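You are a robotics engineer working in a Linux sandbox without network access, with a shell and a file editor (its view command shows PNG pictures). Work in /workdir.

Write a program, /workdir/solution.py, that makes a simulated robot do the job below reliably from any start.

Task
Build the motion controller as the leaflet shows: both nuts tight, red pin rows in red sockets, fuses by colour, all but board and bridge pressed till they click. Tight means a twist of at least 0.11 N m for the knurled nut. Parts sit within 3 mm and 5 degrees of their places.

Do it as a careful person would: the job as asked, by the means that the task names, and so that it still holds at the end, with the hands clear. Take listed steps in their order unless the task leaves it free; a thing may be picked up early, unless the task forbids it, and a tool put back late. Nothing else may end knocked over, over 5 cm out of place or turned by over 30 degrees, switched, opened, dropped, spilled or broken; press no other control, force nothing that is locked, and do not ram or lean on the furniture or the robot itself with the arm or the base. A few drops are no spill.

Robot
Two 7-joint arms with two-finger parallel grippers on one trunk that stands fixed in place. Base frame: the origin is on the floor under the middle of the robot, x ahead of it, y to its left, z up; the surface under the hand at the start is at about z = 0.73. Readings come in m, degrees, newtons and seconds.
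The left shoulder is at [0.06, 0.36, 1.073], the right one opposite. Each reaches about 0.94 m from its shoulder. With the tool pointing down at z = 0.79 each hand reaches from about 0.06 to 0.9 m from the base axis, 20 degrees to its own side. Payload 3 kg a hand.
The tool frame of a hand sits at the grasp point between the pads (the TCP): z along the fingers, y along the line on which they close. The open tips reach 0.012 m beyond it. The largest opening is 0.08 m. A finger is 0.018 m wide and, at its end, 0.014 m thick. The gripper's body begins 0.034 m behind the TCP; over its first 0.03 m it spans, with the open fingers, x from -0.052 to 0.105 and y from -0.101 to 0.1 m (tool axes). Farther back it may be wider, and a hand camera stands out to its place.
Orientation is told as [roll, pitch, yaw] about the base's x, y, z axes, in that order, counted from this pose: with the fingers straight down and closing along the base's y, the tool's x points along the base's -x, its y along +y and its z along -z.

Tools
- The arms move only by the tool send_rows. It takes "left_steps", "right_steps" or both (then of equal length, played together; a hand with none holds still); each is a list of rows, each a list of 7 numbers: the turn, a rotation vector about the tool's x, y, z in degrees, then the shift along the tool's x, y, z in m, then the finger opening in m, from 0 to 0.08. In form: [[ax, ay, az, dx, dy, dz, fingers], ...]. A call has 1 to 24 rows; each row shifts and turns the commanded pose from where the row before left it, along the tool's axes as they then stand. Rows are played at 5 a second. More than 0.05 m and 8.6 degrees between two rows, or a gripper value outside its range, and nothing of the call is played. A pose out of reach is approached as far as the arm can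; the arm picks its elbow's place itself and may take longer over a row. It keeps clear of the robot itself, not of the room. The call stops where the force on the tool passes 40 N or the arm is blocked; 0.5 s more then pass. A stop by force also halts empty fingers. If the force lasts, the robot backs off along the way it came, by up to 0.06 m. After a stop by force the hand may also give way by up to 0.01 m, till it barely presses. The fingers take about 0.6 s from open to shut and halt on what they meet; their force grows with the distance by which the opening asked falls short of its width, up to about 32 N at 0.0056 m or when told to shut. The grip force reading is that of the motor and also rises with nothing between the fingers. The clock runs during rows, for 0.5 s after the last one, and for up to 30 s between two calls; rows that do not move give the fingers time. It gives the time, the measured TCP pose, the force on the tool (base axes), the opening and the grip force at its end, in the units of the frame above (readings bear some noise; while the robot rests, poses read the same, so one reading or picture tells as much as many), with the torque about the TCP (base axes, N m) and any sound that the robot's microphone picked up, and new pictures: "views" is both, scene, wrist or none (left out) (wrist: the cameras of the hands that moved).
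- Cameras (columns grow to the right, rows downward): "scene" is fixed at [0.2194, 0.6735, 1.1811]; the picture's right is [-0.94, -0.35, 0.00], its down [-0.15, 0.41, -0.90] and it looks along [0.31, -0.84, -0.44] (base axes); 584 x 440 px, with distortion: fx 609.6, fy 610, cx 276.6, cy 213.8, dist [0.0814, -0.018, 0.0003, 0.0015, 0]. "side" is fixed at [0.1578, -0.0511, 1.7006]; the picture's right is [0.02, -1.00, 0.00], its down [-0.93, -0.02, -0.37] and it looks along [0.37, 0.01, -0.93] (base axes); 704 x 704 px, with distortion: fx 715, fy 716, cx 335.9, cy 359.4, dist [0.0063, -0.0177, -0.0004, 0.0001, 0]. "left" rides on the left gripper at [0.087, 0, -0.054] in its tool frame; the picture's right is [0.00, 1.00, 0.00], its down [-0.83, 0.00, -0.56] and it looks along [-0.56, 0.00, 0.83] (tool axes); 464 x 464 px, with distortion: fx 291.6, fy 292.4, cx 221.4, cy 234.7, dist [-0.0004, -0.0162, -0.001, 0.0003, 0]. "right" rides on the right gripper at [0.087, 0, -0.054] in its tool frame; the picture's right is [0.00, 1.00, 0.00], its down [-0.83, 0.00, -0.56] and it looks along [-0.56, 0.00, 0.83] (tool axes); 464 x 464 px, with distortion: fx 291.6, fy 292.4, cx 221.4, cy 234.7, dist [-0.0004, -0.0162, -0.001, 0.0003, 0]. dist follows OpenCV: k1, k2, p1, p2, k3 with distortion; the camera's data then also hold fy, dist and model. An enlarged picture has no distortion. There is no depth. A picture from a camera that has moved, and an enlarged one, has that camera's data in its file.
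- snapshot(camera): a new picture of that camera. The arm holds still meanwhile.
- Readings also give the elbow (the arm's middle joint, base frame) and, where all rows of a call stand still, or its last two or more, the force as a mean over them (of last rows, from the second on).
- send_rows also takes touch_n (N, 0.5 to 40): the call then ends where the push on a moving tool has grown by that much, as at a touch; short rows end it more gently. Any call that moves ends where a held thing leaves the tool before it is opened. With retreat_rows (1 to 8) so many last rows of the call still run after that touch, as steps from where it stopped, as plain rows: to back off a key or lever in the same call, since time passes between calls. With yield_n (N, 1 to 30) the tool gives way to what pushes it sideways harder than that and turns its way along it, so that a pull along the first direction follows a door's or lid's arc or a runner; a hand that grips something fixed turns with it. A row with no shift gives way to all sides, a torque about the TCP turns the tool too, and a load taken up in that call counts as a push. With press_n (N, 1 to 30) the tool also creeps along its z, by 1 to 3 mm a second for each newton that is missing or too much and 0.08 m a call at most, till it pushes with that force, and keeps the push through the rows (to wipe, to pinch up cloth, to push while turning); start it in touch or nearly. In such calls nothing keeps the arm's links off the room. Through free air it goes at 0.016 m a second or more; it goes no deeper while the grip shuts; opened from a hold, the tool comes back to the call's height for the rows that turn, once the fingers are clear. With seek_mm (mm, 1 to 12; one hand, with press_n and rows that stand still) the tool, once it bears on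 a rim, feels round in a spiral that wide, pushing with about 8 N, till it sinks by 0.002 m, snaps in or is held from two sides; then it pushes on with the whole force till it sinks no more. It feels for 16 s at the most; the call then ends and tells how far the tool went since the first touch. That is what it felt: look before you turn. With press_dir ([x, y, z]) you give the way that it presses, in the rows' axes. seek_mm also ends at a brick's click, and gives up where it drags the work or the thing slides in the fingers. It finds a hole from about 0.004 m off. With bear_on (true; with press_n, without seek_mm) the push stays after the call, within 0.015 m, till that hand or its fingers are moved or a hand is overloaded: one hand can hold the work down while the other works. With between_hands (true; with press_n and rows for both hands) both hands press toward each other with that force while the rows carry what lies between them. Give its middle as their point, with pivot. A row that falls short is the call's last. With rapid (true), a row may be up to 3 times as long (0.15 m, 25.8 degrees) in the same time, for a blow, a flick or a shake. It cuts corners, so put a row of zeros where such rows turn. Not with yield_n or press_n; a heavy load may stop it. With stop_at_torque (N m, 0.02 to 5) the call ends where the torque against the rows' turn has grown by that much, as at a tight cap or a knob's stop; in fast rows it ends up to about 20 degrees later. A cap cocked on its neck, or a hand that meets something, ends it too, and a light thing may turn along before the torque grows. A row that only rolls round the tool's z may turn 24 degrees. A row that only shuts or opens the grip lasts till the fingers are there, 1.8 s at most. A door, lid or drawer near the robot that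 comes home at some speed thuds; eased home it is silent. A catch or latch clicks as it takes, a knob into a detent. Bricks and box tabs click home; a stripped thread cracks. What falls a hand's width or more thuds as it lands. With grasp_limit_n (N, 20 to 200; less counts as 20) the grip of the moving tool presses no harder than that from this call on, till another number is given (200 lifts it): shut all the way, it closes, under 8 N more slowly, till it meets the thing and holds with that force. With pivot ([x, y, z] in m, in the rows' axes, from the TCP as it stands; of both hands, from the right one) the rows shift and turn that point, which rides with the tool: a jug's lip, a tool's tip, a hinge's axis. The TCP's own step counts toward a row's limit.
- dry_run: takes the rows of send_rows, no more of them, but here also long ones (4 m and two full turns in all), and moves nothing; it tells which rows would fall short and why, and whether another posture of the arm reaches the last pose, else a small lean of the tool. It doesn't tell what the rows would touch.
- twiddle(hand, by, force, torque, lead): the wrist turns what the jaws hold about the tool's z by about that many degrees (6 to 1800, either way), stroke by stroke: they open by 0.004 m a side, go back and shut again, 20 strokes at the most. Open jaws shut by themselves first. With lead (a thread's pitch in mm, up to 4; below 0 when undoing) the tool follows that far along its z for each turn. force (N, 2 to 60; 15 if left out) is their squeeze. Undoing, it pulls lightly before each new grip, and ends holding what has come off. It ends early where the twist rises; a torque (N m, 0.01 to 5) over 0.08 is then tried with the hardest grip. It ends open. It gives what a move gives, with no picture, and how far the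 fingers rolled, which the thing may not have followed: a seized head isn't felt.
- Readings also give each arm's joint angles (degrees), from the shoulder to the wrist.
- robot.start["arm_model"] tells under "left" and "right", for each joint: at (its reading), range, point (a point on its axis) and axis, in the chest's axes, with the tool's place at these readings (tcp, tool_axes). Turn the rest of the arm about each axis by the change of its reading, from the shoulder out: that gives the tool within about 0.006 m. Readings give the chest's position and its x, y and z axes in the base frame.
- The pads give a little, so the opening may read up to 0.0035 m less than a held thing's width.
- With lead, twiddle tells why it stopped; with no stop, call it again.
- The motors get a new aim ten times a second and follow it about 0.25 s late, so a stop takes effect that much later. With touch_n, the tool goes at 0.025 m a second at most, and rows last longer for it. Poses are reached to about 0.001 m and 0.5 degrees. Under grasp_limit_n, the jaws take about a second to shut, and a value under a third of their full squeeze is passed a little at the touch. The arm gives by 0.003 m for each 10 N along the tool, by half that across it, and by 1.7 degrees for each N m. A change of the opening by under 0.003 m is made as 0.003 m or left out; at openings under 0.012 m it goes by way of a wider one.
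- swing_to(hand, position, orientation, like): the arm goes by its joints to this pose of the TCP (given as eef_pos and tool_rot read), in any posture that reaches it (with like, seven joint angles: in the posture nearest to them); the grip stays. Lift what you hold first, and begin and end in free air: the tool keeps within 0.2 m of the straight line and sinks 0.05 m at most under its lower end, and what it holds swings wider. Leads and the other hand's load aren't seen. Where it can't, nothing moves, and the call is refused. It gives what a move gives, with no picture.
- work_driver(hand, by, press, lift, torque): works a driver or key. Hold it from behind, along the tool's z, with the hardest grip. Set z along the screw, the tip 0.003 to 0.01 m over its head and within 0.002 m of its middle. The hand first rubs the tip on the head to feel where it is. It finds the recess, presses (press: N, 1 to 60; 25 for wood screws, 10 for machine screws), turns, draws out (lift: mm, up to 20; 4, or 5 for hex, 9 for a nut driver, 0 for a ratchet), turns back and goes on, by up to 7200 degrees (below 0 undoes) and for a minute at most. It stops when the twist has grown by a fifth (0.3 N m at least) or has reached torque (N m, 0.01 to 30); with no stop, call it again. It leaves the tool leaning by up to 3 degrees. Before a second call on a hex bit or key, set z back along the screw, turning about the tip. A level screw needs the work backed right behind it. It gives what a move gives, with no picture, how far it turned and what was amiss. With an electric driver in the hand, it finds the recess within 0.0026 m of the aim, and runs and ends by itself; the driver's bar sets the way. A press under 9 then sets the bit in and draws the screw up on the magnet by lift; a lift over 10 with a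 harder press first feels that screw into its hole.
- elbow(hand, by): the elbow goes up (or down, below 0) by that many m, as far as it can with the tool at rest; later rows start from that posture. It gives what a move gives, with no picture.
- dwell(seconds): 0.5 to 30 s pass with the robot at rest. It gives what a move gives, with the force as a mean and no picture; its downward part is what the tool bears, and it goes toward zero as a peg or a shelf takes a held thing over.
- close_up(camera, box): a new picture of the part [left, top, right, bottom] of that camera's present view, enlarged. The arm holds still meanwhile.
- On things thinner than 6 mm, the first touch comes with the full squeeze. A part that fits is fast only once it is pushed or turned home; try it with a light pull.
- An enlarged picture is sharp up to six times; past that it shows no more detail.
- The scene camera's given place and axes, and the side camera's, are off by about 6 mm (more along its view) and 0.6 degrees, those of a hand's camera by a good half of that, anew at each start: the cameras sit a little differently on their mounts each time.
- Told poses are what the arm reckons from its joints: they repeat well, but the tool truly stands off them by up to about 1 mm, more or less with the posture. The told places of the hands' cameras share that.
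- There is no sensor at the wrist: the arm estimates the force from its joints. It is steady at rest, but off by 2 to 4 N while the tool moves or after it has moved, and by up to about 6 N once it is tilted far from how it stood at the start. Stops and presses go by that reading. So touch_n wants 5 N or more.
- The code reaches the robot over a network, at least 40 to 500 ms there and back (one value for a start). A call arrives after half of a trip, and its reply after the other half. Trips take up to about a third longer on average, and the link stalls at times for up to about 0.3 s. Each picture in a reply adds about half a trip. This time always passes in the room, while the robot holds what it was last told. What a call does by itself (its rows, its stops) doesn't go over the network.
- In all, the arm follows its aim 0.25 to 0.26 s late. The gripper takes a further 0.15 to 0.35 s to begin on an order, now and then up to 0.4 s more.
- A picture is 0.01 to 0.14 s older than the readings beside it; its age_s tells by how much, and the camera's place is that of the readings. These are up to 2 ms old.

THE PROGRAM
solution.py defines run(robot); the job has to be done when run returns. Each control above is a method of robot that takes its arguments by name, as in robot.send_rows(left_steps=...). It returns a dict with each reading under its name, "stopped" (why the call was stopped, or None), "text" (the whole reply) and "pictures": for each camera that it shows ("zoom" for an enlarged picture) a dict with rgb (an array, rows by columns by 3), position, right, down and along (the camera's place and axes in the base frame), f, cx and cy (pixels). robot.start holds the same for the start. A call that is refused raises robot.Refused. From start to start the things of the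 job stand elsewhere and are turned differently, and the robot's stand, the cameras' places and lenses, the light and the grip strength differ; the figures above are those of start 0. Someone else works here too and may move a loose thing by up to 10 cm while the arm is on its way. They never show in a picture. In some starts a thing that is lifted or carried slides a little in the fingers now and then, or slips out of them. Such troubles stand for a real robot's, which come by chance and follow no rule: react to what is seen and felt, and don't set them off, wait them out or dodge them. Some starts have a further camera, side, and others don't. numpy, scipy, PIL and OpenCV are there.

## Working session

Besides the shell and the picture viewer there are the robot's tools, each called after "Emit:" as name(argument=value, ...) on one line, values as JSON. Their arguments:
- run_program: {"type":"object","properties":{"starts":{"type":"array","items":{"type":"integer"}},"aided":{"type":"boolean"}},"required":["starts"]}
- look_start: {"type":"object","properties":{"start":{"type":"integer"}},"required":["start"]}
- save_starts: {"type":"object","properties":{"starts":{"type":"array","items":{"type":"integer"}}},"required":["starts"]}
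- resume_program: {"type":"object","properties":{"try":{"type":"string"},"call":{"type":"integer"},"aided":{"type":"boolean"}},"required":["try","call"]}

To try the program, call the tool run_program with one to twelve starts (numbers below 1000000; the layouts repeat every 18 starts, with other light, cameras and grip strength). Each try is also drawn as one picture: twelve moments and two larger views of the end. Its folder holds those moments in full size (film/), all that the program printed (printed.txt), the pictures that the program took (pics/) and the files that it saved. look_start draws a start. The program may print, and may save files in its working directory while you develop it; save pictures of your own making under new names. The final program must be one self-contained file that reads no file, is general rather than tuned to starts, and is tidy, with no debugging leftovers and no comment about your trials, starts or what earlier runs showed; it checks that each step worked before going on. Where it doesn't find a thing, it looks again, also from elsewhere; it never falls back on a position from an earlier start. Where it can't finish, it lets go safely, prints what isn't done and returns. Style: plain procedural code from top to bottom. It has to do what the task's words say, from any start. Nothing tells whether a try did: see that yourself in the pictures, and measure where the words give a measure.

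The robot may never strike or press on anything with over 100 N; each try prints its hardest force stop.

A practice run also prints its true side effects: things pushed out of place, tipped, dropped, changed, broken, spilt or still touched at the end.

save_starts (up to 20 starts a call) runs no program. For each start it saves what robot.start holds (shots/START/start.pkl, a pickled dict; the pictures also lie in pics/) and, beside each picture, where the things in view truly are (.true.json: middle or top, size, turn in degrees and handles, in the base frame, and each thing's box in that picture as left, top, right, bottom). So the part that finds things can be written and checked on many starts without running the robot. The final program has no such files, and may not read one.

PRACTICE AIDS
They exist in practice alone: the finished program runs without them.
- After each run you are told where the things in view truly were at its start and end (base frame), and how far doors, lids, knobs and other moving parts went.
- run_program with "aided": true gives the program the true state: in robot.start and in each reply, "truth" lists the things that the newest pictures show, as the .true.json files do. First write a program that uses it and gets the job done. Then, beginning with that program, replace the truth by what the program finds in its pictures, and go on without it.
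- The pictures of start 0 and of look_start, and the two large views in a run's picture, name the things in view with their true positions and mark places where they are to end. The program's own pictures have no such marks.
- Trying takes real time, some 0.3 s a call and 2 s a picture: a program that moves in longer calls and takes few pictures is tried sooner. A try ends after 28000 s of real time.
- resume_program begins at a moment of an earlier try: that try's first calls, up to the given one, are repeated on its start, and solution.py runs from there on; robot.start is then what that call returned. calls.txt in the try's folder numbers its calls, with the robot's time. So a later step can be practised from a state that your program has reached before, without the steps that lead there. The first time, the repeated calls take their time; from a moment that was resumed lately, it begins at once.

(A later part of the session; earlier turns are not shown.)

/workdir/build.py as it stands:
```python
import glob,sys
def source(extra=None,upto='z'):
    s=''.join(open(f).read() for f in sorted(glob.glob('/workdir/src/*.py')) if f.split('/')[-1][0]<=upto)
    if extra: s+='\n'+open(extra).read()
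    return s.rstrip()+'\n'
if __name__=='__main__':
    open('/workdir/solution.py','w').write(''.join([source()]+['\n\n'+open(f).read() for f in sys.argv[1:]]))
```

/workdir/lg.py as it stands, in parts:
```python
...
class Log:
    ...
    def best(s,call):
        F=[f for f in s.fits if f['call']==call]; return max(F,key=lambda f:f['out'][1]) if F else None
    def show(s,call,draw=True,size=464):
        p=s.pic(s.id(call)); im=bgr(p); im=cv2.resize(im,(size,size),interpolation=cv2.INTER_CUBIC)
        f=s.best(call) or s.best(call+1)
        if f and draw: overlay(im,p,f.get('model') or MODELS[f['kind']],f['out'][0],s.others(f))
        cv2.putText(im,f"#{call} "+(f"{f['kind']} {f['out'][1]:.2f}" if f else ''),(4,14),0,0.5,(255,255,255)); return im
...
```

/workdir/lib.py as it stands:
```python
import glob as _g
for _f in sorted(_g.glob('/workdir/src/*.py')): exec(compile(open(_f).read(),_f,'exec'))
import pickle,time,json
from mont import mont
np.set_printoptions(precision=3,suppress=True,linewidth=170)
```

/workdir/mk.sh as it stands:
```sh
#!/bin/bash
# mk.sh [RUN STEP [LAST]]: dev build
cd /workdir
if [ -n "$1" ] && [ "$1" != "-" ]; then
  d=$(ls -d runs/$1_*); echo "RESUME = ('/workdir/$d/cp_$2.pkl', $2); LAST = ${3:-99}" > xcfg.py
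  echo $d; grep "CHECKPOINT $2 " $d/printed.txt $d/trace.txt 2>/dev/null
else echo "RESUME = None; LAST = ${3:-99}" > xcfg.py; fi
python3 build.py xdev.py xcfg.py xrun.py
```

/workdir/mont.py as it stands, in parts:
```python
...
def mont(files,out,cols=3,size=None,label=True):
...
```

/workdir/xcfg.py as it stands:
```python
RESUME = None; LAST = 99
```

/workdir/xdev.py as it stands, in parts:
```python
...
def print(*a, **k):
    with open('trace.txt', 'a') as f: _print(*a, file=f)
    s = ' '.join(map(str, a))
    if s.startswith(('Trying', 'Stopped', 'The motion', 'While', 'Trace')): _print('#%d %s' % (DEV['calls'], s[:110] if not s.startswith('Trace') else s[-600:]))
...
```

```bash
cd /workdir && cat runs/022*/trace.txt
```

```text
start rot [0.0, 0.0, -8.3] T [-0.2, 0.06, -0.1] F [0.2, 1.0, 0.0] gap 0.0277 grip 0.1 q7 35.4 
dwell rot [0.0, 0.0, -8.3] T [-0.19, 0.04, -0.11] F [0.0, 0.8, 0.0] gap 0.0277 grip 0.0 q7 35.4 
back rot [-0.2, -0.1, 32.1] T [-0.04, 0.14, -0.07] F [0.7, 0.0, -0.4] gap 0.0277 grip 0.1 q7 1.7 
pre rot [-0.2, -0.1, 27.8] T [-0.08, 0.2, 0.0] F [1.6, 0.8, -0.1] gap 0.0277 grip 0.0 q7 5.3 
shut rot [-0.2, -0.1, 27.8] T [-0.16, 0.11, -0.06] F [1.8, 0.6, 0.0] gap 0.0166 grip 38.1 q7 5.2 
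 turn rot [0.0, 0.0, 23.9] T [-0.01, 0.18, 0.13] F [0.3, 1.5, 0.0] gap 0.0166 grip 38.1 q7 8.2 
 turn rot [0.0, 0.0, 19.8] T [-0.26, 0.16, 0.11] F [1.9, 1.6, -1.7] gap 0.0166 grip 37.9 q7 11.8 
 turn rot [0.0, 0.0, 16.1] T [-0.15, 0.13, 0.08] F [0.3, 2.5, 1.0] gap 0.0164 grip 38.2 q7 14.9 
 turn rot [0.0, 0.0, 12.1] T [-0.15, 0.18, -0.05] F [0.4, 1.6, 2.3] gap 0.0164 grip 38.2 q7 18.3 
 turn rot [0.0, -0.1, 8.2] T [-0.12, 0.24, 0.05] F [1.9, 1.2, 0.1] gap 0.0164 grip 38.1 q7 21.6 
 dwell rot [0.0, -0.1, 7.9] T [-0.02, 0.25, 0.0] F [0.5, 0.6, 2.5] gap 0.0164 grip 37.7 q7 21.9 
open rot [0.0, -0.1, 7.9] T [-0.14, 0.22, -0.11] F [1.3, 1.3, 0.2] gap 0.0274 grip 0.1 q7 21.9 
back rot [-0.1, -0.1, 27.8] T [-0.08, 0.16, 0.01] F [2.4, 0.9, 0.9] gap 0.0274 grip 0.2 q7 5.2 
pre rot [-0.1, -0.1, 23.6] T [0.06, 0.13, 0.01] F [1.4, 0.5, 1.1] gap 0.0274 grip 0.1 q7 8.7 
shut rot [0.0, -0.1, 23.6] T [0.17, 0.18, 0.08] F [2.3, 1.0, 1.2] gap 0.0166 grip 37.8 q7 8.6 
 turn rot [0.0, 0.0, 19.9] T [-0.04, 0.31, 0.09] F [3.4, 1.8, -0.1] gap 0.0166 grip 38.0 q7 11.7 
 turn rot [0.0, -0.1, 15.8] T [-0.03, 0.27, -0.16] F [2.4, 0.2, 0.3] gap 0.0164 grip 38.0 q7 15.3 
 turn rot [0.0, -0.1, 12.0] T [-0.09, -0.03, 0.12] F [0.3, 1.6, -0.1] gap 0.0164 grip 37.9 q7 18.5 
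 turn rot [0.0, -0.1, 8.1] T [0.01, -0.07, 0.06] F [1.4, 0.9, -1.3] gap 0.0164 grip 37.7 q7 21.9 
 turn rot [0.0, -0.1, 3.9] T [-0.18, 0.15, 0.05] F [1.0, 0.7, 1.3] gap 0.0164 grip 38.5 q7 25.4 
 dwell rot [0.0, -0.1, 3.7] T [-0.07, 0.2, 0.02] F [2.7, 1.2, -0.7] gap 0.0164 grip 37.6 q7 25.6 
open rot [0.0, -0.1, 3.7] T [-0.04, 0.14, -0.13] F [1.9, 0.4, -0.7] gap 0.0274 grip 0.2 q7 25.6 
back rot [-0.1, -0.1, 23.9] T [-0.24, 0.31, -0.15] F [2.3, 1.5, -0.2] gap 0.0274 grip 0.1 q7 8.6 
pre rot [-0.1, -0.1, 19.7] T [-0.13, 0.13, -0.19] F [0.2, 0.8, 0.2] gap 0.0274 grip 0.1 q7 12.1 
shut rot [0.0, -0.1, 19.7] T [0.02, 0.15, -0.16] F [0.3, 0.8, 0.3] gap 0.0166 grip 38.4 q7 12.0 
 stop 0.12 rot [0.0, -0.1, 18.4] T [-0.01, 0.2, -0.26] F [0.5, 1.0, 0.2] gap 0.0166 grip 38.0 q7 13.1 stopped in row 3 (right hand): the torque grew by the amount asked; th
 dwell rot [0.0, -0.1, 18.4] T [-0.15, 0.15, -0.2] F [0.4, -1.1, 1.9] gap 0.0166 grip 37.9 q7 13.1 
open rot [0.0, -0.1, 18.4] T [-0.08, 0.14, -0.15] F [1.3, 0.8, -1.2] gap 0.0275 grip 0.2 q7 13.1 
back rot [-0.1, -0.1, 38.6] T [-0.15, 0.16, -0.21] F [1.5, 1.3, -0.1] gap 0.0275 grip 0.1 q7 -3.8 
pre rot [-0.1, -0.1, 34.4] T [-0.23, 0.37, -0.1] F [3.0, 1.5, -1.0] gap 0.0275 grip 0.0 q7 -0.2 
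shut rot [-0.1, -0.1, 34.4] T [-0.07, 0.47, 0.0] F [2.7, 1.1, 0.2] gap 0.0166 grip 38.1 q7 -0.3 
 stop 0.15 rot [0.0, -0.1, 34.0] T [-0.09, 0.29, -0.22] F [1.7, 0.8, 0.4] gap 0.0164 grip 37.8 q7 -0.1 stopped in row 2 (right hand): the torque grew by the amount asked; th
 dwell rot [0.0, -0.1, 34.2] T [0.01, 0.38, 0.0] F [1.9, 0.7, 0.3] gap 0.0164 grip 38.5 q7 -0.2 
open rot [0.0, -0.1, 34.2] T [-0.13, 0.28, -0.12] F [1.5, 0.6, 0.3] gap 0.0274 grip 0.1 q7 -0.2 
back rot [-0.1, 0.0, 54.5] T [-0.18, 0.06, -0.02] F [0.8, 2.0, -1.1] gap 0.0274 grip 0.2 q7 -17.1 
pre rot [-0.1, 0.0, 50.2] T [-0.07, 0.14, -0.12] F [2.1, 0.9, 0.0] gap 0.0274 grip 0.2 q7 -13.6 
shut rot [0.0, 0.0, 50.3] T [-0.08, 0.14, -0.15] F [1.7, 1.3, 0.0] gap 0.0166 grip 38.1 q7 -13.8 
 stop 0.18 rot [0.0, 0.0, 48.3] T [-0.07, -0.05, -0.21] F [0.8, 1.3, -0.5] gap 0.0166 grip 38.1 q7 -12.1 stopped in row 3 (right hand): the torque grew by the amount asked; th
 dwell rot [0.0, 0.0, 48.5] T [-0.16, -0.13, -0.01] F [1.9, 2.9, -1.4] gap 0.0166 grip 38.3 q7 -12.3 
open rot [0.0, 0.0, 48.5] T [-0.06, -0.02, -0.03] F [0.8, 1.4, -1.5] gap 0.0275 grip 0.1 q7 -12.3 
back rot [-0.1, 0.0, 68.9] T [0.02, -0.02, -0.04] F [0.6, 0.1, -1.3] gap 0.0275 grip 0.1 q7 -29.4 
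pre rot [0.0, 0.0, 64.6] T [0.03, 0.06, -0.04] F [1.5, 1.1, 0.4] gap 0.0275 grip 0.1 q7 -25.8 
shut rot [0.0, 0.0, 64.7] T [0.01, 0.05, -0.06] F [1.4, 1.1, 2.6] gap 0.0164 grip 38.3 q7 -25.9 
 stop 0.22 rot [0.0, 0.0, 64.0] T [0.09, 0.19, -0.05] F [2.6, 0.5, 0.3] gap 0.0164 grip 38.1 q7 -25.3 stopped in row 3 (right hand): the torque grew by the amount asked; th
 dwell rot [0.0, 0.0, 64.2] T [0.01, 0.08, 0.0] F [3.5, 1.5, -0.3] gap 0.0164 grip 38.3 q7 -25.5 
open rot [0.0, 0.0, 64.2] T [0.1, 0.15, -0.02] F [2.4, 0.7, -0.3] gap 0.0274 grip 0.0 q7 -25.5 
back rot [-0.1, 0.1, 84.5] T [-0.25, 0.47, 0.05] F [3.6, 1.6, -0.1] gap 0.0274 grip 0.0 q7 -42.4 
pre rot [-0.1, 0.1, 80.3] T [-0.14, 0.2, -0.08] F [1.8, 1.4, -0.2] gap 0.0274 grip 0.0 q7 -39.0 
shut rot [-0.1, 0.1, 80.3] T [-0.16, 0.12, -0.07] F [1.8, 1.5, -0.3] gap 0.0166 grip 38.1 q7 -39.0 
 stop 0.15 rot [0.0, 0.1, 78.2] T [-0.05, 0.08, -0.22] F [1.4, -0.1, 0.1] gap 0.0164 grip 37.7 q7 -37.3 stopped in row 2 (right hand): the torque grew by the amount asked; th
 dwell rot [0.0, 0.0, 78.1] T [-0.05, 0.36, -0.2] F [3.1, 1.1, -0.6] gap 0.0164 grip 37.9 q7 -37.2 
open rot [0.0, 0.0, 78.1] T [-0.06, 0.17, -0.2] F [1.8, 0.4, -0.7] gap 0.0274 grip 0.1 q7 -37.2 
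twiddle 15 0.13 rot [0.0, 0.0, 68.0] T [-0.13, 0.2, 0.12] F [1.8, 0.3, 0.3] gap 0.0277 grip 0.0 q7 -28.6 the twist at the wrist rose to the torque asked for
['time_s: 366.8', 'fingers rolled: 2.0', 'strokes: 2', 'stopped: the twist at the wrist rose to the torque asked for']
twiddle 32 0.13 rot [0.0, -0.1, 65.9] T [-0.2, 0.17, 0.0] F [1.9, 1.1, -0.3] gap 0.0266 grip 0.2 q7 -26.7 the twist at the wrist rose to the torque asked for
['time_s: 378.6', 'fingers rolled: 1.0', 'strokes: 2', 'stopped: the twist at the wrist rose to the torque asked for']
twiddle 32 0.16 rot [0.0, -0.1, -55.9] T [-0.27, 0.02, -0.02] F [1.4, 1.9, 0.1] gap 0.0266 grip 0.0 q7 79.0 
['time_s: 395.8', 'fingers rolled: 120.0', 'strokes: 3']
```

```bash
cd /workdir && export OMP_NUM_THREADS=1; python3 lg.py 021_start2 389 393 394 406 -410 415
```

```text
(no output)
```

View /workdir/v/a.jpg

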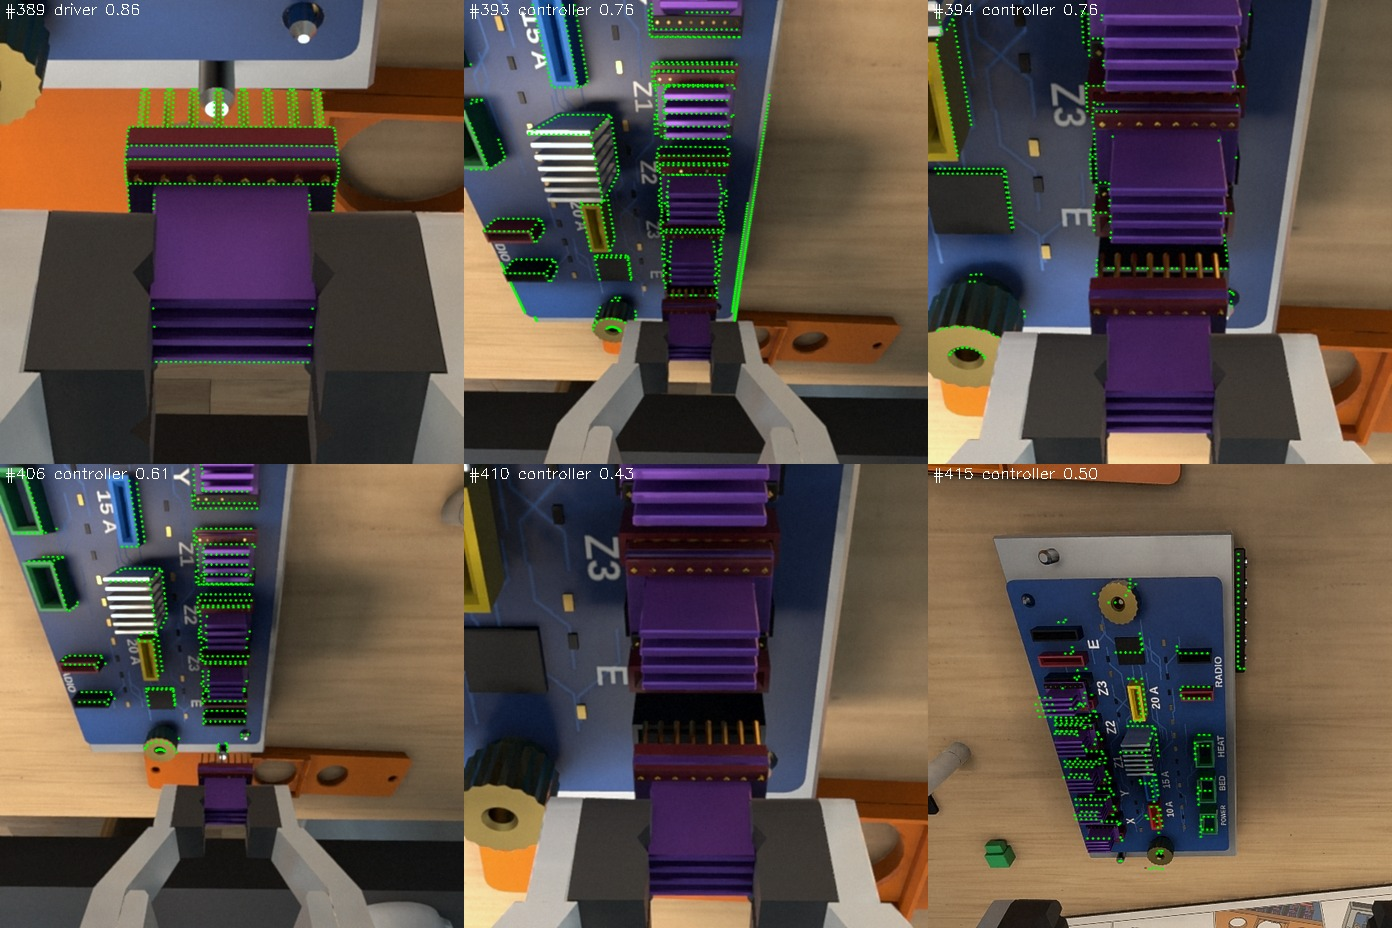

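```bash
cd /workdir && export OMP_NUM_THREADS=1; python3 - <<'E'
from lg import *
L=Log('021_start2')
for c in (291,358,394,410):
    f=L.best(c) or L.best(c+2); R=f['out'][0][:3,:3]; print(c,f['kind'],np.abs(R@R.T-np.eye(3)).max())
L3=Log('021_start3')
mont([L.show(101),L.show(111),L.show(111,False),L3.show(50),L3.show(53),L.show(54)],'v/a.jpg',3,464)
E
```

```text
291 driver 2.1996737764595764e-11
358 controller 0.0026236408242992226
394 controller 0.023861444638139773
410 controller 0.23644346154812412
```

View /workdir/v/a.jpg

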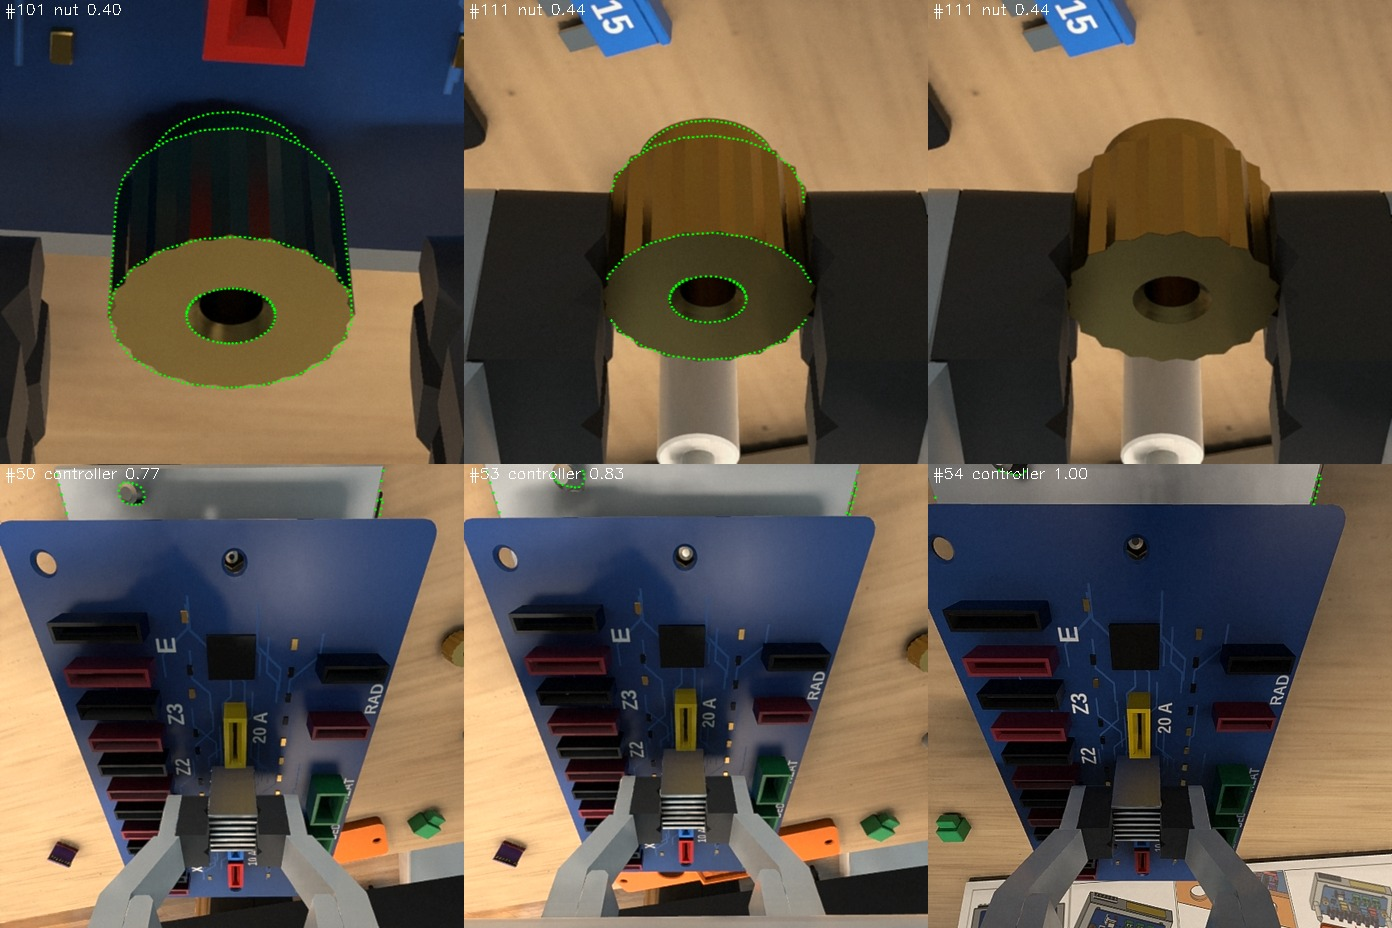

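```bash
cd /workdir && ./mk.sh && python3 -c "
import solution,resource; print(resource.getrusage(resource.RUSAGE_SELF).ru_maxrss/1e3)"
```

```text
86.284
```

Emit:
run_program(starts=[2,3,4,5,6,0])

```text
start 2: the program ran to its end; ended at 1199 s after 512 calls; force stops 0; side effects: ctl fuse red is still touched; picture: runs/023_start2/film.png
truly, at the start (base frame, m): power supply middle [0.521, -0.086, 0.755], turned -179.0 degrees; control board middle [0.588, 0.11, 0.742], turned 80.0 degrees; fan bridge middle [0.366, -0.169, 0.736], turned -92.0 degrees; stepper driver middle [0.382, 0.178, 0.737], turned -35.0 degrees; stepper driver middle [0.377, 0.083, 0.737], turned -102.0 degrees; stepper driver middle [0.459, 0.125, 0.737], turned 115.0 degrees; stepper driver middle [0.427, 0.052, 0.737], turned 175.0 degrees; stepper driver middle [0.342, -0.031, 0.737], turned -41.0 degrees; stepper driver middle [0.37, 0.238, 0.737], turned -39.0 degrees; radio module middle [0.511, -0.483, 0.738], turned -34.0 degrees; ten amp fuse middle [0.552, -0.457, 0.733], turned 136.0 degrees; fifteen amp fuse middle [0.549, -0.3, 0.733], turned -86.0 degrees; twenty amp fuse middle [0.655, -0.322, 0.733], turned -11.0 degrees; terminal block middle [0.649, -0.237, 0.736], turned 92.0 degrees; terminal block middle [0.448, -0.471, 0.736], turned -34.0 degrees; terminal block middle [0.466, -0.368, 0.736], turned -9.0 degrees
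truly, at the end (base frame, m): power supply middle [0.515, -0.09, 0.755], turned -179.0 degrees; control board middle [0.515, -0.093, 0.782], turned -179.0 degrees; fan bridge middle [0.366, -0.169, 0.736], turned -92.0 degrees; stepper driver middle [0.479, -0.125, 0.787], turned -179.0 degrees; stepper driver middle [0.455, -0.125, 0.787], turned -179.0 degrees; stepper driver middle [0.527, -0.124, 0.787], turned -179.0 degrees; stepper driver middle [0.551, -0.124, 0.787], turned -179.0 degrees; stepper driver middle [0.503, -0.125, 0.787], turned -179.0 degrees; stepper driver middle [0.575, -0.123, 0.787], turned -179.0 degrees; radio module middle [0.511, -0.483, 0.738], turned -34.0 degrees; ten amp fuse middle [0.421, 0.4, 1.033], turned -180.0 degrees; fifteen amp fuse middle [0.549, -0.3, 0.733], turned -86.0 degrees; twenty amp fuse middle [0.655, -0.322, 0.733], turned -11.0 degrees; terminal block middle [0.649, -0.237, 0.736], turned 92.0 degrees; terminal block middle [0.448, -0.471, 0.736], turned -34.0 degrees; terminal block middle [0.466, -0.368, 0.736], turned -9.0 degrees
#508 Trying again: the red fuse does not go into its seat.
#508 Trying again: there is no room to lay the red fuse down.
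#508 Trying again: there is no room to lay the red fuse down.
#508 Trying again: there is no room to lay the red fuse down.
#508 Trying again: there is no room to lay the red fuse down.
#508 Stopped: there is no room to lay the red fuse down.
#508 While clearing the hands: there is no room to lay the red fuse down.

start 3: the program ran to its end; ended at 1591 s after 627 calls; force stops 1, the hardest at 40 N; side effects: none; picture: runs/023_start3/film.png
truly, at the start (base frame, m): power supply middle [0.561, -0.141, 0.755], turned -17.0 degrees; control board middle [0.615, 0.079, 0.742], turned -103.0 degrees; fan bridge middle [0.377, -0.118, 0.736], turned -87.0 degrees; stepper driver middle [0.449, 0.059, 0.737], turned 119.0 degrees; stepper driver middle [0.447, 0.276, 0.737], turned -82.0 degrees; stepper driver middle [0.384, 0.217, 0.737], turned -97.0 degrees; stepper driver middle [0.487, 0.14, 0.737], turned -149.0 degrees; stepper driver middle [0.501, 0.247, 0.737], turned -74.0 degrees; stepper driver middle [0.45, 0.186, 0.737], turned -44.0 degrees; radio module middle [0.354, -0.342, 0.738], turned 84.0 degrees; ten amp fuse middle [0.681, -0.449, 0.733], turned 62.0 degrees; fifteen amp fuse middle [0.573, -0.317, 0.733], turned -100.0 degrees; twenty amp fuse middle [0.709, -0.363, 0.733], turned -25.0 degrees; terminal block middle [0.78, -0.423, 0.736], turned -70.0 degrees; terminal block middle [0.519, -0.339, 0.736], turned -51.0 degrees; terminal block middle [0.392, -0.259, 0.736], turned -138.0 degrees
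truly, at the end (base frame, m): power supply middle [0.557, -0.143, 0.755], turned -17.0 degrees; control board middle [0.558, -0.14, 0.782], turned -17.0 degrees; fan bridge middle [0.377, -0.118, 0.736], turned -87.0 degrees; stepper driver middle [0.602, -0.121, 0.787], turned -17.0 degrees; stepper driver middle [0.51, -0.093, 0.787], turned -17.0 degrees; stepper driver middle [0.556, -0.107, 0.787], turned -17.0 degrees; stepper driver middle [0.533, -0.1, 0.787], turned -17.0 degrees; stepper driver middle [0.579, -0.114, 0.787], turned -16.0 degrees; stepper driver middle [0.625, -0.128, 0.787], turned -17.0 degrees; radio module middle [0.354, -0.342, 0.738], turned 84.0 degrees; ten amp fuse middle [0.681, -0.449, 0.733], turned 62.0 degrees; fifteen amp fuse middle [0.573, -0.317, 0.733], turned -100.0 degrees; twenty amp fuse middle [0.709, -0.363, 0.733], turned -25.0 degrees; terminal block middle [0.78, -0.423, 0.736], turned -70.0 degrees; terminal block middle [0.519, -0.339, 0.736], turned -51.0 degrees; terminal block middle [0.392, -0.259, 0.736], turned -138.0 degrees
#125 Trying again: the right arm was stopped on its way: stopped (right hand): the held thing left the tool; the co
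#372 Trying again: the right arm has no free way.
#616 Trying again: the right arm was stopped on its way: stopped (right hand): the force on the tool passed its lim
#625 Trying again: the fingers missed the red fuse.
#625 Trying again: no hand can look at that place.
#625 Trying again: no hand can look at that place.
#625 Trying again: no hand can look at that place.
#625 Stopped: no hand can look at that place.

start 4: the program ran to its end; ended at 853 s after 267 calls; force stops 1, the hardest at 40 N; side effects: none; picture: runs/023_start4/film.png
truly, at the start (base frame, m): power supply middle [0.49, -0.124, 0.755], turned 134.0 degrees; control board middle [0.489, 0.11, 0.742], turned -87.0 degrees; fan bridge middle [0.327, -0.133, 0.736], turned -90.0 degrees; stepper driver middle [0.361, 0.188, 0.737], turned -139.0 degrees; stepper driver middle [0.268, -0.066, 0.737], turned 144.0 degrees; stepper driver middle [0.657, 0.097, 0.737], turned 64.0 degrees; stepper driver middle [0.304, 0.059, 0.737], turned -173.0 degrees; stepper driver middle [0.39, 0.029, 0.737], turned 177.0 degrees; stepper driver middle [0.589, 0.03, 0.737], turned -169.0 degrees; radio module middle [0.402, -0.433, 0.738], turned -130.0 degrees; ten amp fuse middle [0.608, -0.422, 0.733], turned -140.0 degrees; fifteen amp fuse middle [0.586, -0.299, 0.733], turned 175.0 degrees; twenty amp fuse middle [0.551, -0.381, 0.736], turned -16.0 degrees; terminal block middle [0.265, -0.207, 0.736], turned 140.0 degrees; terminal block middle [0.465, -0.468, 0.736], turned -42.0 degrees; terminal block middle [0.3, -0.434, 0.736], turned 121.0 degrees
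truly, at the end (base frame, m): power supply middle [0.488, -0.125, 0.755], turned 132.0 degrees; control board middle [0.486, -0.128, 0.782], turned 132.0 degrees; fan bridge middle [0.327, -0.133, 0.736], turned -90.0 degrees; stepper driver middle [0.361, 0.188, 0.737], turned -139.0 degrees; stepper driver middle [0.268, -0.066, 0.737], turned 144.0 degrees; stepper driver middle [0.657, 0.097, 0.737], turned 64.0 degrees; stepper driver middle [0.304, 0.059, 0.737], turned -173.0 degrees; stepper driver middle [0.39, 0.029, 0.737], turned 177.0 degrees; stepper driver middle [0.589, 0.03, 0.737], turned -169.0 degrees; radio module middle [0.402, -0.433, 0.738], turned -130.0 degrees; ten amp fuse middle [0.608, -0.422, 0.733], turned -140.0 degrees; fifteen amp fuse middle [0.586, -0.299, 0.733], turned 175.0 degrees; twenty amp fuse middle [0.551, -0.381, 0.736], turned -16.0 degrees; terminal block middle [0.265, -0.207, 0.736], turned 140.0 degrees; terminal block middle [0.465, -0.468, 0.736], turned -42.0 degrees; terminal block middle [0.3, -0.434, 0.736], turned 121.0 degrees
#264 Trying again: the right arm has no free way.
#264 Trying again: the right arm has no free way.
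#264 Trying again: the right arm has no free way.
#264 Trying again: the right arm has no free way.
#264 Trying again: the right arm has no free way.
#264 Stopped: the right arm has no free way.

start 5: the program ran to its end; ended at 1822 s after 986 calls; force stops 2, the hardest at 40 N; side effects: none; picture: runs/023_start5/film.png
truly, at the start (base frame, m): power supply middle [0.458, -0.113, 0.755], turned -94.0 degrees; control board middle [0.508, 0.188, 0.742], turned 26.0 degrees; fan bridge middle [0.316, -0.052, 0.736], turned -97.0 degrees; stepper driver middle [0.509, 0.049, 0.737], turned 94.0 degrees; stepper driver middle [0.352, 0.116, 0.737], turned 30.0 degrees; stepper driver middle [0.281, 0.106, 0.737], turned -175.0 degrees; stepper driver middle [0.393, 0.035, 0.737], turned -45.0 degrees; stepper driver middle [0.605, 0.038, 0.737], turned 113.0 degrees; stepper driver middle [0.601, -0.046, 0.737], turned 122.0 degrees; radio module middle [0.404, -0.498, 0.738], turned 178.0 degrees; ten amp fuse middle [0.539, -0.46, 0.733], turned 101.0 degrees; fifteen amp fuse middle [0.574, -0.235, 0.733], turned -114.0 degrees; twenty amp fuse middle [0.465, -0.26, 0.733], turned 137.0 degrees; terminal block middle [0.301, -0.217, 0.736], turned -148.0 degrees; terminal block middle [0.583, -0.149, 0.736], turned 83.0 degrees; terminal block middle [0.46, -0.491, 0.736], turned 86.0 degrees
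truly, at the end (base frame, m): power supply middle [0.435, -0.084, 0.755], turned -103.0 degrees; control board middle [0.438, -0.085, 0.782], turned -103.0 degrees; fan bridge middle [0.316, -0.052, 0.736], turned -97.0 degrees; stepper driver middle [0.471, -0.08, 0.787], turned -103.0 degrees; stepper driver middle [0.482, -0.033, 0.787], turned -103.0 degrees; stepper driver middle [0.466, -0.103, 0.787], turned -103.0 degrees; stepper driver middle [0.477, -0.057, 0.787], turned -103.0 degrees; stepper driver middle [0.46, -0.127, 0.787], turned -103.0 degrees; stepper driver middle [0.455, -0.15, 0.787], turned -103.0 degrees; radio module middle [0.404, -0.498, 0.738], turned 178.0 degrees; ten amp fuse middle [0.446, -0.035, 0.785], turned -103.0 degrees; fifteen amp fuse middle [0.44, -0.058, 0.785], turned 77.0 degrees; twenty amp fuse middle [0.428, -0.113, 0.786], turned 76.0 degrees; terminal block middle [0.407, -0.048, 0.785], turned -103.0 degrees; terminal block middle [0.413, -0.021, 0.785], turned -103.0 degrees; terminal block middle [0.401, -0.074, 0.785], turned -103.0 degrees
#637 Trying again: the red fuse does not go into its seat.
#670 Trying again: the red fuse sits too deep in the fingers.
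#895 Trying again: the left arm has no free way.
#895 Trying again: the left arm has no free way.
#985 Trying again: the right arm has no free way.
#985 Trying again: the right arm has no free way.
#985 Trying again: the right arm has no free way.
#985 Trying again: the right arm has no free way.
#985 Trying again: the right arm has no free way.
#985 Stopped: the right arm has no free way.

start 6: the program ran to its end; ended at 351 s after 345 calls; force stops 0; side effects: none; picture: runs/023_start6/film.png
truly, at the start (base frame, m): power supply middle [0.566, -0.247, 0.755], turned 89.0 degrees; control board middle [0.542, -0.023, 0.742], turned -94.0 degrees; fan bridge middle [0.411, -0.253, 0.736], turned 113.0 degrees; stepper driver middle [0.688, -0.036, 0.737], turned -12.0 degrees; stepper driver middle [0.432, -0.028, 0.737], turned -147.0 degrees; stepper driver middle [0.452, 0.065, 0.737], turned -41.0 degrees; stepper driver middle [0.432, -0.095, 0.737], turned -24.0 degrees; stepper driver middle [0.317, -0.19, 0.737], turned 35.0 degrees; stepper driver middle [0.325, -0.314, 0.737], turned -83.0 degrees; radio module middle [0.53, -0.525, 0.738], turned -5.0 degrees; ten amp fuse middle [0.572, -0.537, 0.733], turned -3.0 degrees; fifteen amp fuse middle [0.662, -0.377, 0.733], turned -77.0 degrees; twenty amp fuse middle [0.646, -0.481, 0.733], turned -58.0 degrees; terminal block middle [0.601, -0.579, 0.736], turned 119.0 degrees; terminal block middle [0.524, -0.403, 0.736], turned -45.0 degrees; terminal block middle [0.372, -0.461, 0.736], turned -157.0 degrees
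truly, at the end (base frame, m): power supply middle [0.561, -0.247, 0.755], turned 89.0 degrees; control board middle [0.576, -0.356, 0.782], turned 86.0 degrees; fan bridge middle [0.411, -0.253, 0.736], turned 113.0 degrees; stepper driver middle [0.688, -0.036, 0.737], turned -12.0 degrees; stepper driver middle [0.432, -0.028, 0.737], turned -147.0 degrees; stepper driver middle [0.452, 0.065, 0.737], turned -41.0 degrees; stepper driver middle [0.432, -0.095, 0.737], turned -24.0 degrees; stepper driver middle [0.317, -0.19, 0.737], turned 35.0 degrees; stepper driver middle [0.325, -0.314, 0.737], turned -83.0 degrees; radio module middle [0.53, -0.525, 0.738], turned -5.0 degrees; ten amp fuse middle [0.572, -0.537, 0.733], turned -3.0 degrees; fifteen amp fuse middle [0.662, -0.377, 0.733], turned -77.0 degrees; twenty amp fuse middle [0.646, -0.481, 0.733], turned -58.0 degrees; terminal block middle [0.601, -0.579, 0.736], turned 119.0 degrees; terminal block middle [0.524, -0.403, 0.736], turned -45.0 degrees; terminal block middle [0.372, -0.461, 0.736], turned -157.0 degrees
#65 Trying again: the board has left the hand.
#66 Trying again: the right arm was stopped on its way: stopped (right hand): the held thing left the tool; the co
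#136 Trying again: the board can't be found.
#204 Trying again: the board can't be found.
#276 Trying again: the board can't be found.
#344 Stopped: the board can't be found.

start 0: the program ran to its end; ended at 1229 s after 356 calls; force stops 1, the hardest at 40 N; side effects: none; picture: runs/023_start0/film.png
truly, at the start (base frame, m): power supply middle [0.503, -0.131, 0.755], turned -90.0 degrees; control board middle [0.603, 0.095, 0.742], turned -70.0 degrees; fan bridge middle [0.383, -0.11, 0.736], turned 91.0 degrees; stepper driver middle [0.442, 0.121, 0.737], turned -56.0 degrees; stepper driver middle [0.569, 0.26, 0.737], turned -10.0 degrees; stepper driver middle [0.469, 0.238, 0.737], turned -176.0 degrees; stepper driver middle [0.38, 0.204, 0.737], turned -178.0 degrees; stepper driver middle [0.423, 0.058, 0.737], turned 23.0 degrees; stepper driver middle [0.385, 0.156, 0.737], turned 66.0 degrees; radio module middle [0.392, -0.346, 0.738], turned 6.0 degrees; ten amp fuse middle [0.579, -0.39, 0.733], turned -101.0 degrees; fifteen amp fuse middle [0.621, -0.211, 0.733], turned 50.0 degrees; twenty amp fuse middle [0.665, -0.327, 0.745], turned -89.0 degrees; terminal block middle [0.488, -0.268, 0.736], turned 58.0 degrees; terminal block middle [0.671, -0.121, 0.736], turned 108.0 degrees; terminal block middle [0.61, -0.091, 0.736], turned -112.0 degrees
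truly, at the end (base frame, m): power supply middle [0.505, -0.13, 0.755], turned -90.0 degrees; control board middle [0.507, -0.131, 0.782], turned -90.0 degrees; fan bridge middle [0.383, -0.11, 0.736], turned 91.0 degrees; stepper driver middle [0.442, 0.121, 0.737], turned -56.0 degrees; stepper driver middle [0.569, 0.26, 0.737], turned -10.0 degrees; stepper driver middle [0.469, 0.238, 0.737], turned -176.0 degrees; stepper driver middle [0.38, 0.204, 0.737], turned -178.0 degrees; stepper driver middle [0.423, 0.058, 0.737], turned 23.0 degrees; stepper driver middle [0.385, 0.156, 0.737], turned 66.0 degrees; radio module middle [0.392, -0.346, 0.738], turned 6.0 degrees; ten amp fuse middle [0.579, -0.39, 0.733], turned -101.0 degrees; fifteen amp fuse middle [0.621, -0.211, 0.733], turned 50.0 degrees; twenty amp fuse middle [0.665, -0.327, 0.745], turned -89.0 degrees; terminal block middle [0.488, -0.268, 0.736], turned 58.0 degrees; terminal block middle [0.671, -0.121, 0.736], turned 108.0 degrees; terminal block middle [0.61, -0.091, 0.736], turned -112.0 degrees
#71 Trying again: the nut has left the hand.
#356 Trying again: the right arm has no free way.
#356 Trying again: the right arm has no free way.
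#356 Trying again: the right arm has no free way.
#356 Trying again: the right arm has no free way.
#356 Trying again: the right arm has no free way.
#356 Stopped: the right arm has no free way.
#356 While clearing the hands: the right arm has no free way.
```

```bash
cd /workdir; for s in 0 2 3 4 5 6; do echo "== $s: $(grep -h 'closed gap' runs/023_start$s/trace.txt | awk '{print $6}' | sort -n | sed -n '1p;$p' | tr '\n' ' ') twists: $(grep -h ' twist 0\| twist -' runs/023_start$s/trace.txt | awk '{printf "%s ",$3}')"; grep -h "TROUBLE\|SPLIT\|passed its\|left the tool" runs/023_start$s/trace.txt | cut -c1-170 | uniq | head -12; done
```

```text
== 0: 31.7 32.4  twists: -4.411 -5.000 -4.706 -4.706 -4.706 -4.706 -4.706 -4.706 -4.706 -4.706 
  #71 send_rows STOPPED: stopped in row 6 (right hand): the held thing left the tool
#71 TROUBLE in pick: the nut has left the hand
  #103 send_rows STOPPED: stopped in row 6 (right hand): the force on the tool passed its limit at 40 N (the readings are from after the stop)
#356 TROUBLE in pick: the right arm has no free way
== 2: 39.5 40.5  twists: 0.129 0.165 0.200 0.094 0.294 0.247 
  #305 SPLIT left [42.0, 18.0, 11.0, -133.0, -1.0, 137.0, 58.0] [27.0, 14.0, 8.0, -139.0, 46.0, 128.0, -25.0] [-3.0, -33.0, 1.0, -154.0, 1.0, 121.0, 43.0]
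  #306 SPLIT left [26.0, 14.0, 8.0, -139.0, 46.0, 128.0, -25.0] [11.0, 10.0, 4.0, -145.0, 92.0, 120.0, -107.0] [-3.0, -33.0, 1.0, -154.0, 1.0, 121.0, 43.0]
  #341 SPLIT left [23.0, 4.0, 7.0, -154.0, -2.0, 145.0, 42.0] [17.0, 7.0, 6.0, -150.0, 45.0, 132.0, -33.0] [15.0, 19.0, 12.0, -136.0, -11.0, 155.0, -100.0]
  #342 SPLIT left [14.0, 7.0, 8.0, -150.0, 45.0, 133.0, -32.0] [11.0, 10.0, 4.0, -145.0, 92.0, 120.0, -107.0] [15.0, 19.0, 12.0, -136.0, -11.0, 155.0, -100.0]
#508 TROUBLE in enter: the red fuse does not go into its seat
== 3: 37.2 38.5  twists: -0.106 0.165 0.329 -5.000 -4.707 -4.693 -4.706 -4.706 -4.706 -4.706 -4.706 -4.706 -4.706 
  #125 swing_to STOPPED: stopped (right hand): the held thing left the tool
#125 TROUBLE in enter: the right arm was stopped on its way: stopped (right hand): the held thing left the tool; the commanded pose is now the measured one
Trying again: the right arm was stopped on its way: stopped (right hand): the held thing left the tool; the commanded pose is now the measured one.
#372 TROUBLE in pass_over: the right arm has no free way
  #616 swing_to STOPPED: stopped (right hand): the force on the tool passed its limit at 40 N (the readings are from after the stop)
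#616 TROUBLE in pick: the right arm was stopped on its way: stopped (right hand): the force on the tool passed its limit at 40 N (the readings are from after the stop); t
Trying again: the right arm was stopped on its way: stopped (right hand): the force on the tool passed its limit at 40 N (the readings are from after the stop); the comma
#625 TROUBLE in pick: the fingers missed the red fuse
#625 TROUBLE in find_again: no hand can look at that place
== 4: 37.8 37.8  twists: -4.706 -4.706 -4.706 -4.706 -4.706 -4.706 -4.705 -4.706 -4.706 -4.706 
  #83 send_rows STOPPED: stopped in row 4 (right hand): the force on the tool passed its limit at 40 N (the readings are from after the stop)
#264 TROUBLE in pick: the right arm has no free way
== 5: 25.5 26.6  twists: 0.012 0.283 0.106 -0.059 0.318 0.165 -0.094 -0.082 -0.094 -0.141 -0.059 -0.023 -0.070 -0.035 0.001 -0.035 
  #79 twiddle STOPPED: the force on the tool passed its limit at 40 N (the readings are from after the stop)
  #84 twiddle STOPPED: the force on the tool passed its limit at 40 N (the readings are from after the stop)
#637 TROUBLE in enter: the red fuse does not go into its seat
#670 TROUBLE in pass_over: the red fuse sits too deep in the fingers
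#895 TROUBLE in pick: the left arm has no free way
#985 TROUBLE in pick: the right arm has no free way
#985 TROUBLE in relocate: the right arm has no free way
#985 TROUBLE in pick: the right arm has no free way
#985 TROUBLE in relocate: the right arm has no free way
#985 TROUBLE in pick: the right arm has no free way
#985 TROUBLE in relocate: the right arm has no free way
#985 TROUBLE in pick: the right arm has no free way
== 6: 39.4 39.4  twists: 
#65 TROUBLE in enter: the board has left the hand
  #66 swing_to STOPPED: stopped (right hand): the held thing left the tool
#66 TROUBLE in put_down: the right arm was stopped on its way: stopped (right hand): the held thing left the tool; the commanded pose is now the measured one
Trying again: the right arm was stopped on its way: stopped (right hand): the held thing left the tool; the commanded pose is now the measured one.
#136 TROUBLE in find_again: the board can't be found
#204 TROUBLE in find_again: the board can't be found
#276 TROUBLE in find_again: the board can't be found
#344 TROUBLE in find_again: the board can't be found
```

```bash
cd /workdir && sed -n '/enter 0 board/,/find_again/p' runs/023_start6/trace.txt | cut -c1-140 | head -32; echo; sed -n '/pick nut/,/CHECKPOINT 2/p' runs/023_start0/trace.txt | cut -c1-140 | grep -v "height_seen\|twist" | head -60
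```

```text
#46 t=62 cpu=28 enter 0 board right
  #49 measure_held right [ 0.  -0.5 -3.9 -1.7  0.   0.2] 0.83
  #52 measure_held right [ 0. -0. -0.  0.  0. -0.] 0.83
  #53 measure_controller right [-0.3 -0.4  0.5  0.   0.  -0.1] 0.89
  #56 send_rows STOPPED: stopped in row 6 (right hand): the force on the tool changed by as much as was asked
  #56 height 7.0 off [0.4 0.4] F [ 1.4 -1.1 -1.3] gap 19.1
  #57 height 5.6 off [0.6 0.5] F [-0.3  0.7  7.7] gap 19.1
  #58 {'the right tool went since the first touch': [-0.0047, 0.0001, -0.0033]}
  #58 height 2.3 off [-3.9  0.4] F [ 2.1 -3.   4.9] gap 19.1
  #63 measure_held right [ 0.3  0.2 -2.4  0.3 -0.8  0.7] 0.84
#65 TROUBLE in enter: the board has left the hand
Trying again: the board has left the hand.
#65 t=102 cpu=30 put_down [0.319, 0.22, 0.73]
  #66 swing_to STOPPED: stopped (right hand): the held thing left the tool
#66 TROUBLE in put_down: the right arm was stopped on its way: stopped (right hand): the held thing left the tool; the commanded pose is now
Trying again: the right arm was stopped on its way: stopped (right hand): the held thing left the tool; the commanded pose is now the measur
#67 t=104 cpu=31 find_again board at [0.5622, -0.3211, 0.73] up 1.00

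#63 t=91 cpu=38 pick nut at [0.4937, -0.3067, 0.73] up 1.00 right cost 0.1 w 17.8
  #66 measure_loose right [-0.6  0.3 -0.  -0.   0.  -2. ] 0.91
  #68 measure_loose right [ 0.1 -0.  -0.2 -0.2  0.   0.4] 0.84
  #70 closed gap 16.7 grip 32.4
  #71 send_rows STOPPED: stopped in row 6 (right hand): the held thing left the tool
#71 TROUBLE in pick: the nut has left the hand
Trying again: the nut has left the hand.
#72 t=101 cpu=38 find_again nut at [0.4935, -0.3063, 0.73] up 1.00
#81 t=108 cpu=38 measure_anew nut at [0.4935, -0.3063, 0.73] up 1.00
  #85 measure_anew right [ 0.4 -0.5  0.1 -2.3 -1.7 -0.8] 0.32
  #85 measure_anew right [  3.6   6.9   7.5  49.2 -78.9  48.6] 0.84
  #85 measure_anew right [ -2.3   4.5  14.1  41.2 142.8 -48.3] 0.36
  #85 measure_anew right [  4.5  -3.4   1.8 -19.8 -39.8   0. ] 0.34
  #85 measure_anew right [ -3.6  -6.6   7.3 -43.3  73.9  55.9] 0.33
#85 t=114 cpu=40 pick nut at [0.4929, -0.3075, 0.731] up 1.00 right cost 0.2 w 17.8
  #88 measure_loose right [ 0.1 -0.2 -0.2 -0.1 -0.1 -1.1] 0.86
  #90 measure_loose right [ 0.1  0.1 -0.3 -0.3 -0.2  0.8] 0.88
  #92 closed gap 16.7 grip 31.7
  #94 measure_held right [ 0.   0.2 -0.6 -0.8  0.2  0. ] 0.89
#94 t=125 cpu=40 enter 1 nut right
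  #96 measure_held right [-0.1  0.3 -0.1  0.5  0.3 -0. ] 0.89
  #97 measure_controller right [ 0.2  0.6  0.9  0.  -0.1  0.1] 0.85
  #99 measure_held right [-0.1  0.2 -0.2  0.   0.1 -0. ] 0.85
  #101 measure_controller right [-0.  -0.2  0.1 -0.   0.   0. ] 0.75
  #103 send_rows STOPPED: stopped in row 6 (right hand): the force on the tool passed its limit at 40 N (the readings are from after the sto
  #103 {'stops so far': '1, the hardest at 40 N'}
  #103 height 4.6 off [-1.4 -0.4] F [ 1.6 -0.2  0.9] gap 16.5
  #103 height 4.6 off [-1.4 -0.4] F [ 1.6 -0.2  0.9] gap 16.5
  #104 {'stops so far': '1, the hardest at 40 N'}
#104 t=136 cpu=41 tighten 
  #105 {'stops so far': '1, the hardest at 40 N'}
  #106 {'stops so far': '1, the hardest at 40 N', 'fingers rolled': 1110.0, 'strokes': 7}
  #107 {'right hand out of reach, approached as far as the arm can': 'row 4 (row 4: joint 7 at its end (1 is at the shoulder); short by 0.0 
  #108 measure_controller right [ 0.6 -0.7  0.5  0.1 -0.  -0. ] 0.67
  height seen 1.89
  #110 {'right hand out of reach, approached as far as the arm can': 'row 1 (row 1: joint 7 at its end (1 is at the shoulder); short by 0.0 
  #111 {'stops so far': '1, the hardest at 40 N', 'fingers rolled': 1060.0, 'strokes': 7}
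  #112 {'right hand out of reach, approached as far as the arm can': 'row 3 (row 3: joint 7 at its end (1 is at the shoulder); short by 0.0 
  #113 measure_controller right [-1.2  1.  -0.1  0.1 -0.  -0.2] 0.65
  height seen -0.1
  #115 {'right hand out of reach, approached as far as the arm can': 'row 1 (row 1: joint 7 at its end (1 is at the shoulder); short by 0.0 
  #116 {'stops so far': '1, the hardest at 40 N'}
  #117 {'right hand out of reach, approached as far as the arm can': 'row 1 (row 1: joint 7 at its end (1 is at the shoulder); short by 0.0 
  #118 {'stops so far': '1, the hardest at 40 N'}
  #119 {'stops so far': '1, the hardest at 40 N'}
  #120 {'stops so far': '1, the hardest at 40 N'}
  #121 {'stops so far': '1, the hardest at 40 N'}
  #122 {'stops so far': '1, the hardest at 40 N'}
  #123 {'stops so far': '1, the hardest at 40 N'}
  #124 {'stops so far': '1, the hardest at 40 N'}
  #125 {'stops so far': '1, the hardest at 40 N'}
  #126 {'stops so far': '1, the hardest at 40 N'}
  #127 {'stops so far': '1, the hardest at 40 N'}
  #128 {'stops so far': '1, the hardest at 40 N'}
  #129 {'stops so far': '1, the hardest at 40 N'}
  #130 {'stops so far': '1, the hardest at 40 N'}
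  #131 {'stops so far': '1, the hardest at 40 N'}
  #132 {'stops so far': '1, the hardest at 40 N'}
  #133 {'stops so far': '1, the hardest at 40 N'}
  #134 {'stops so far': '1, the hardest at 40 N'}
```

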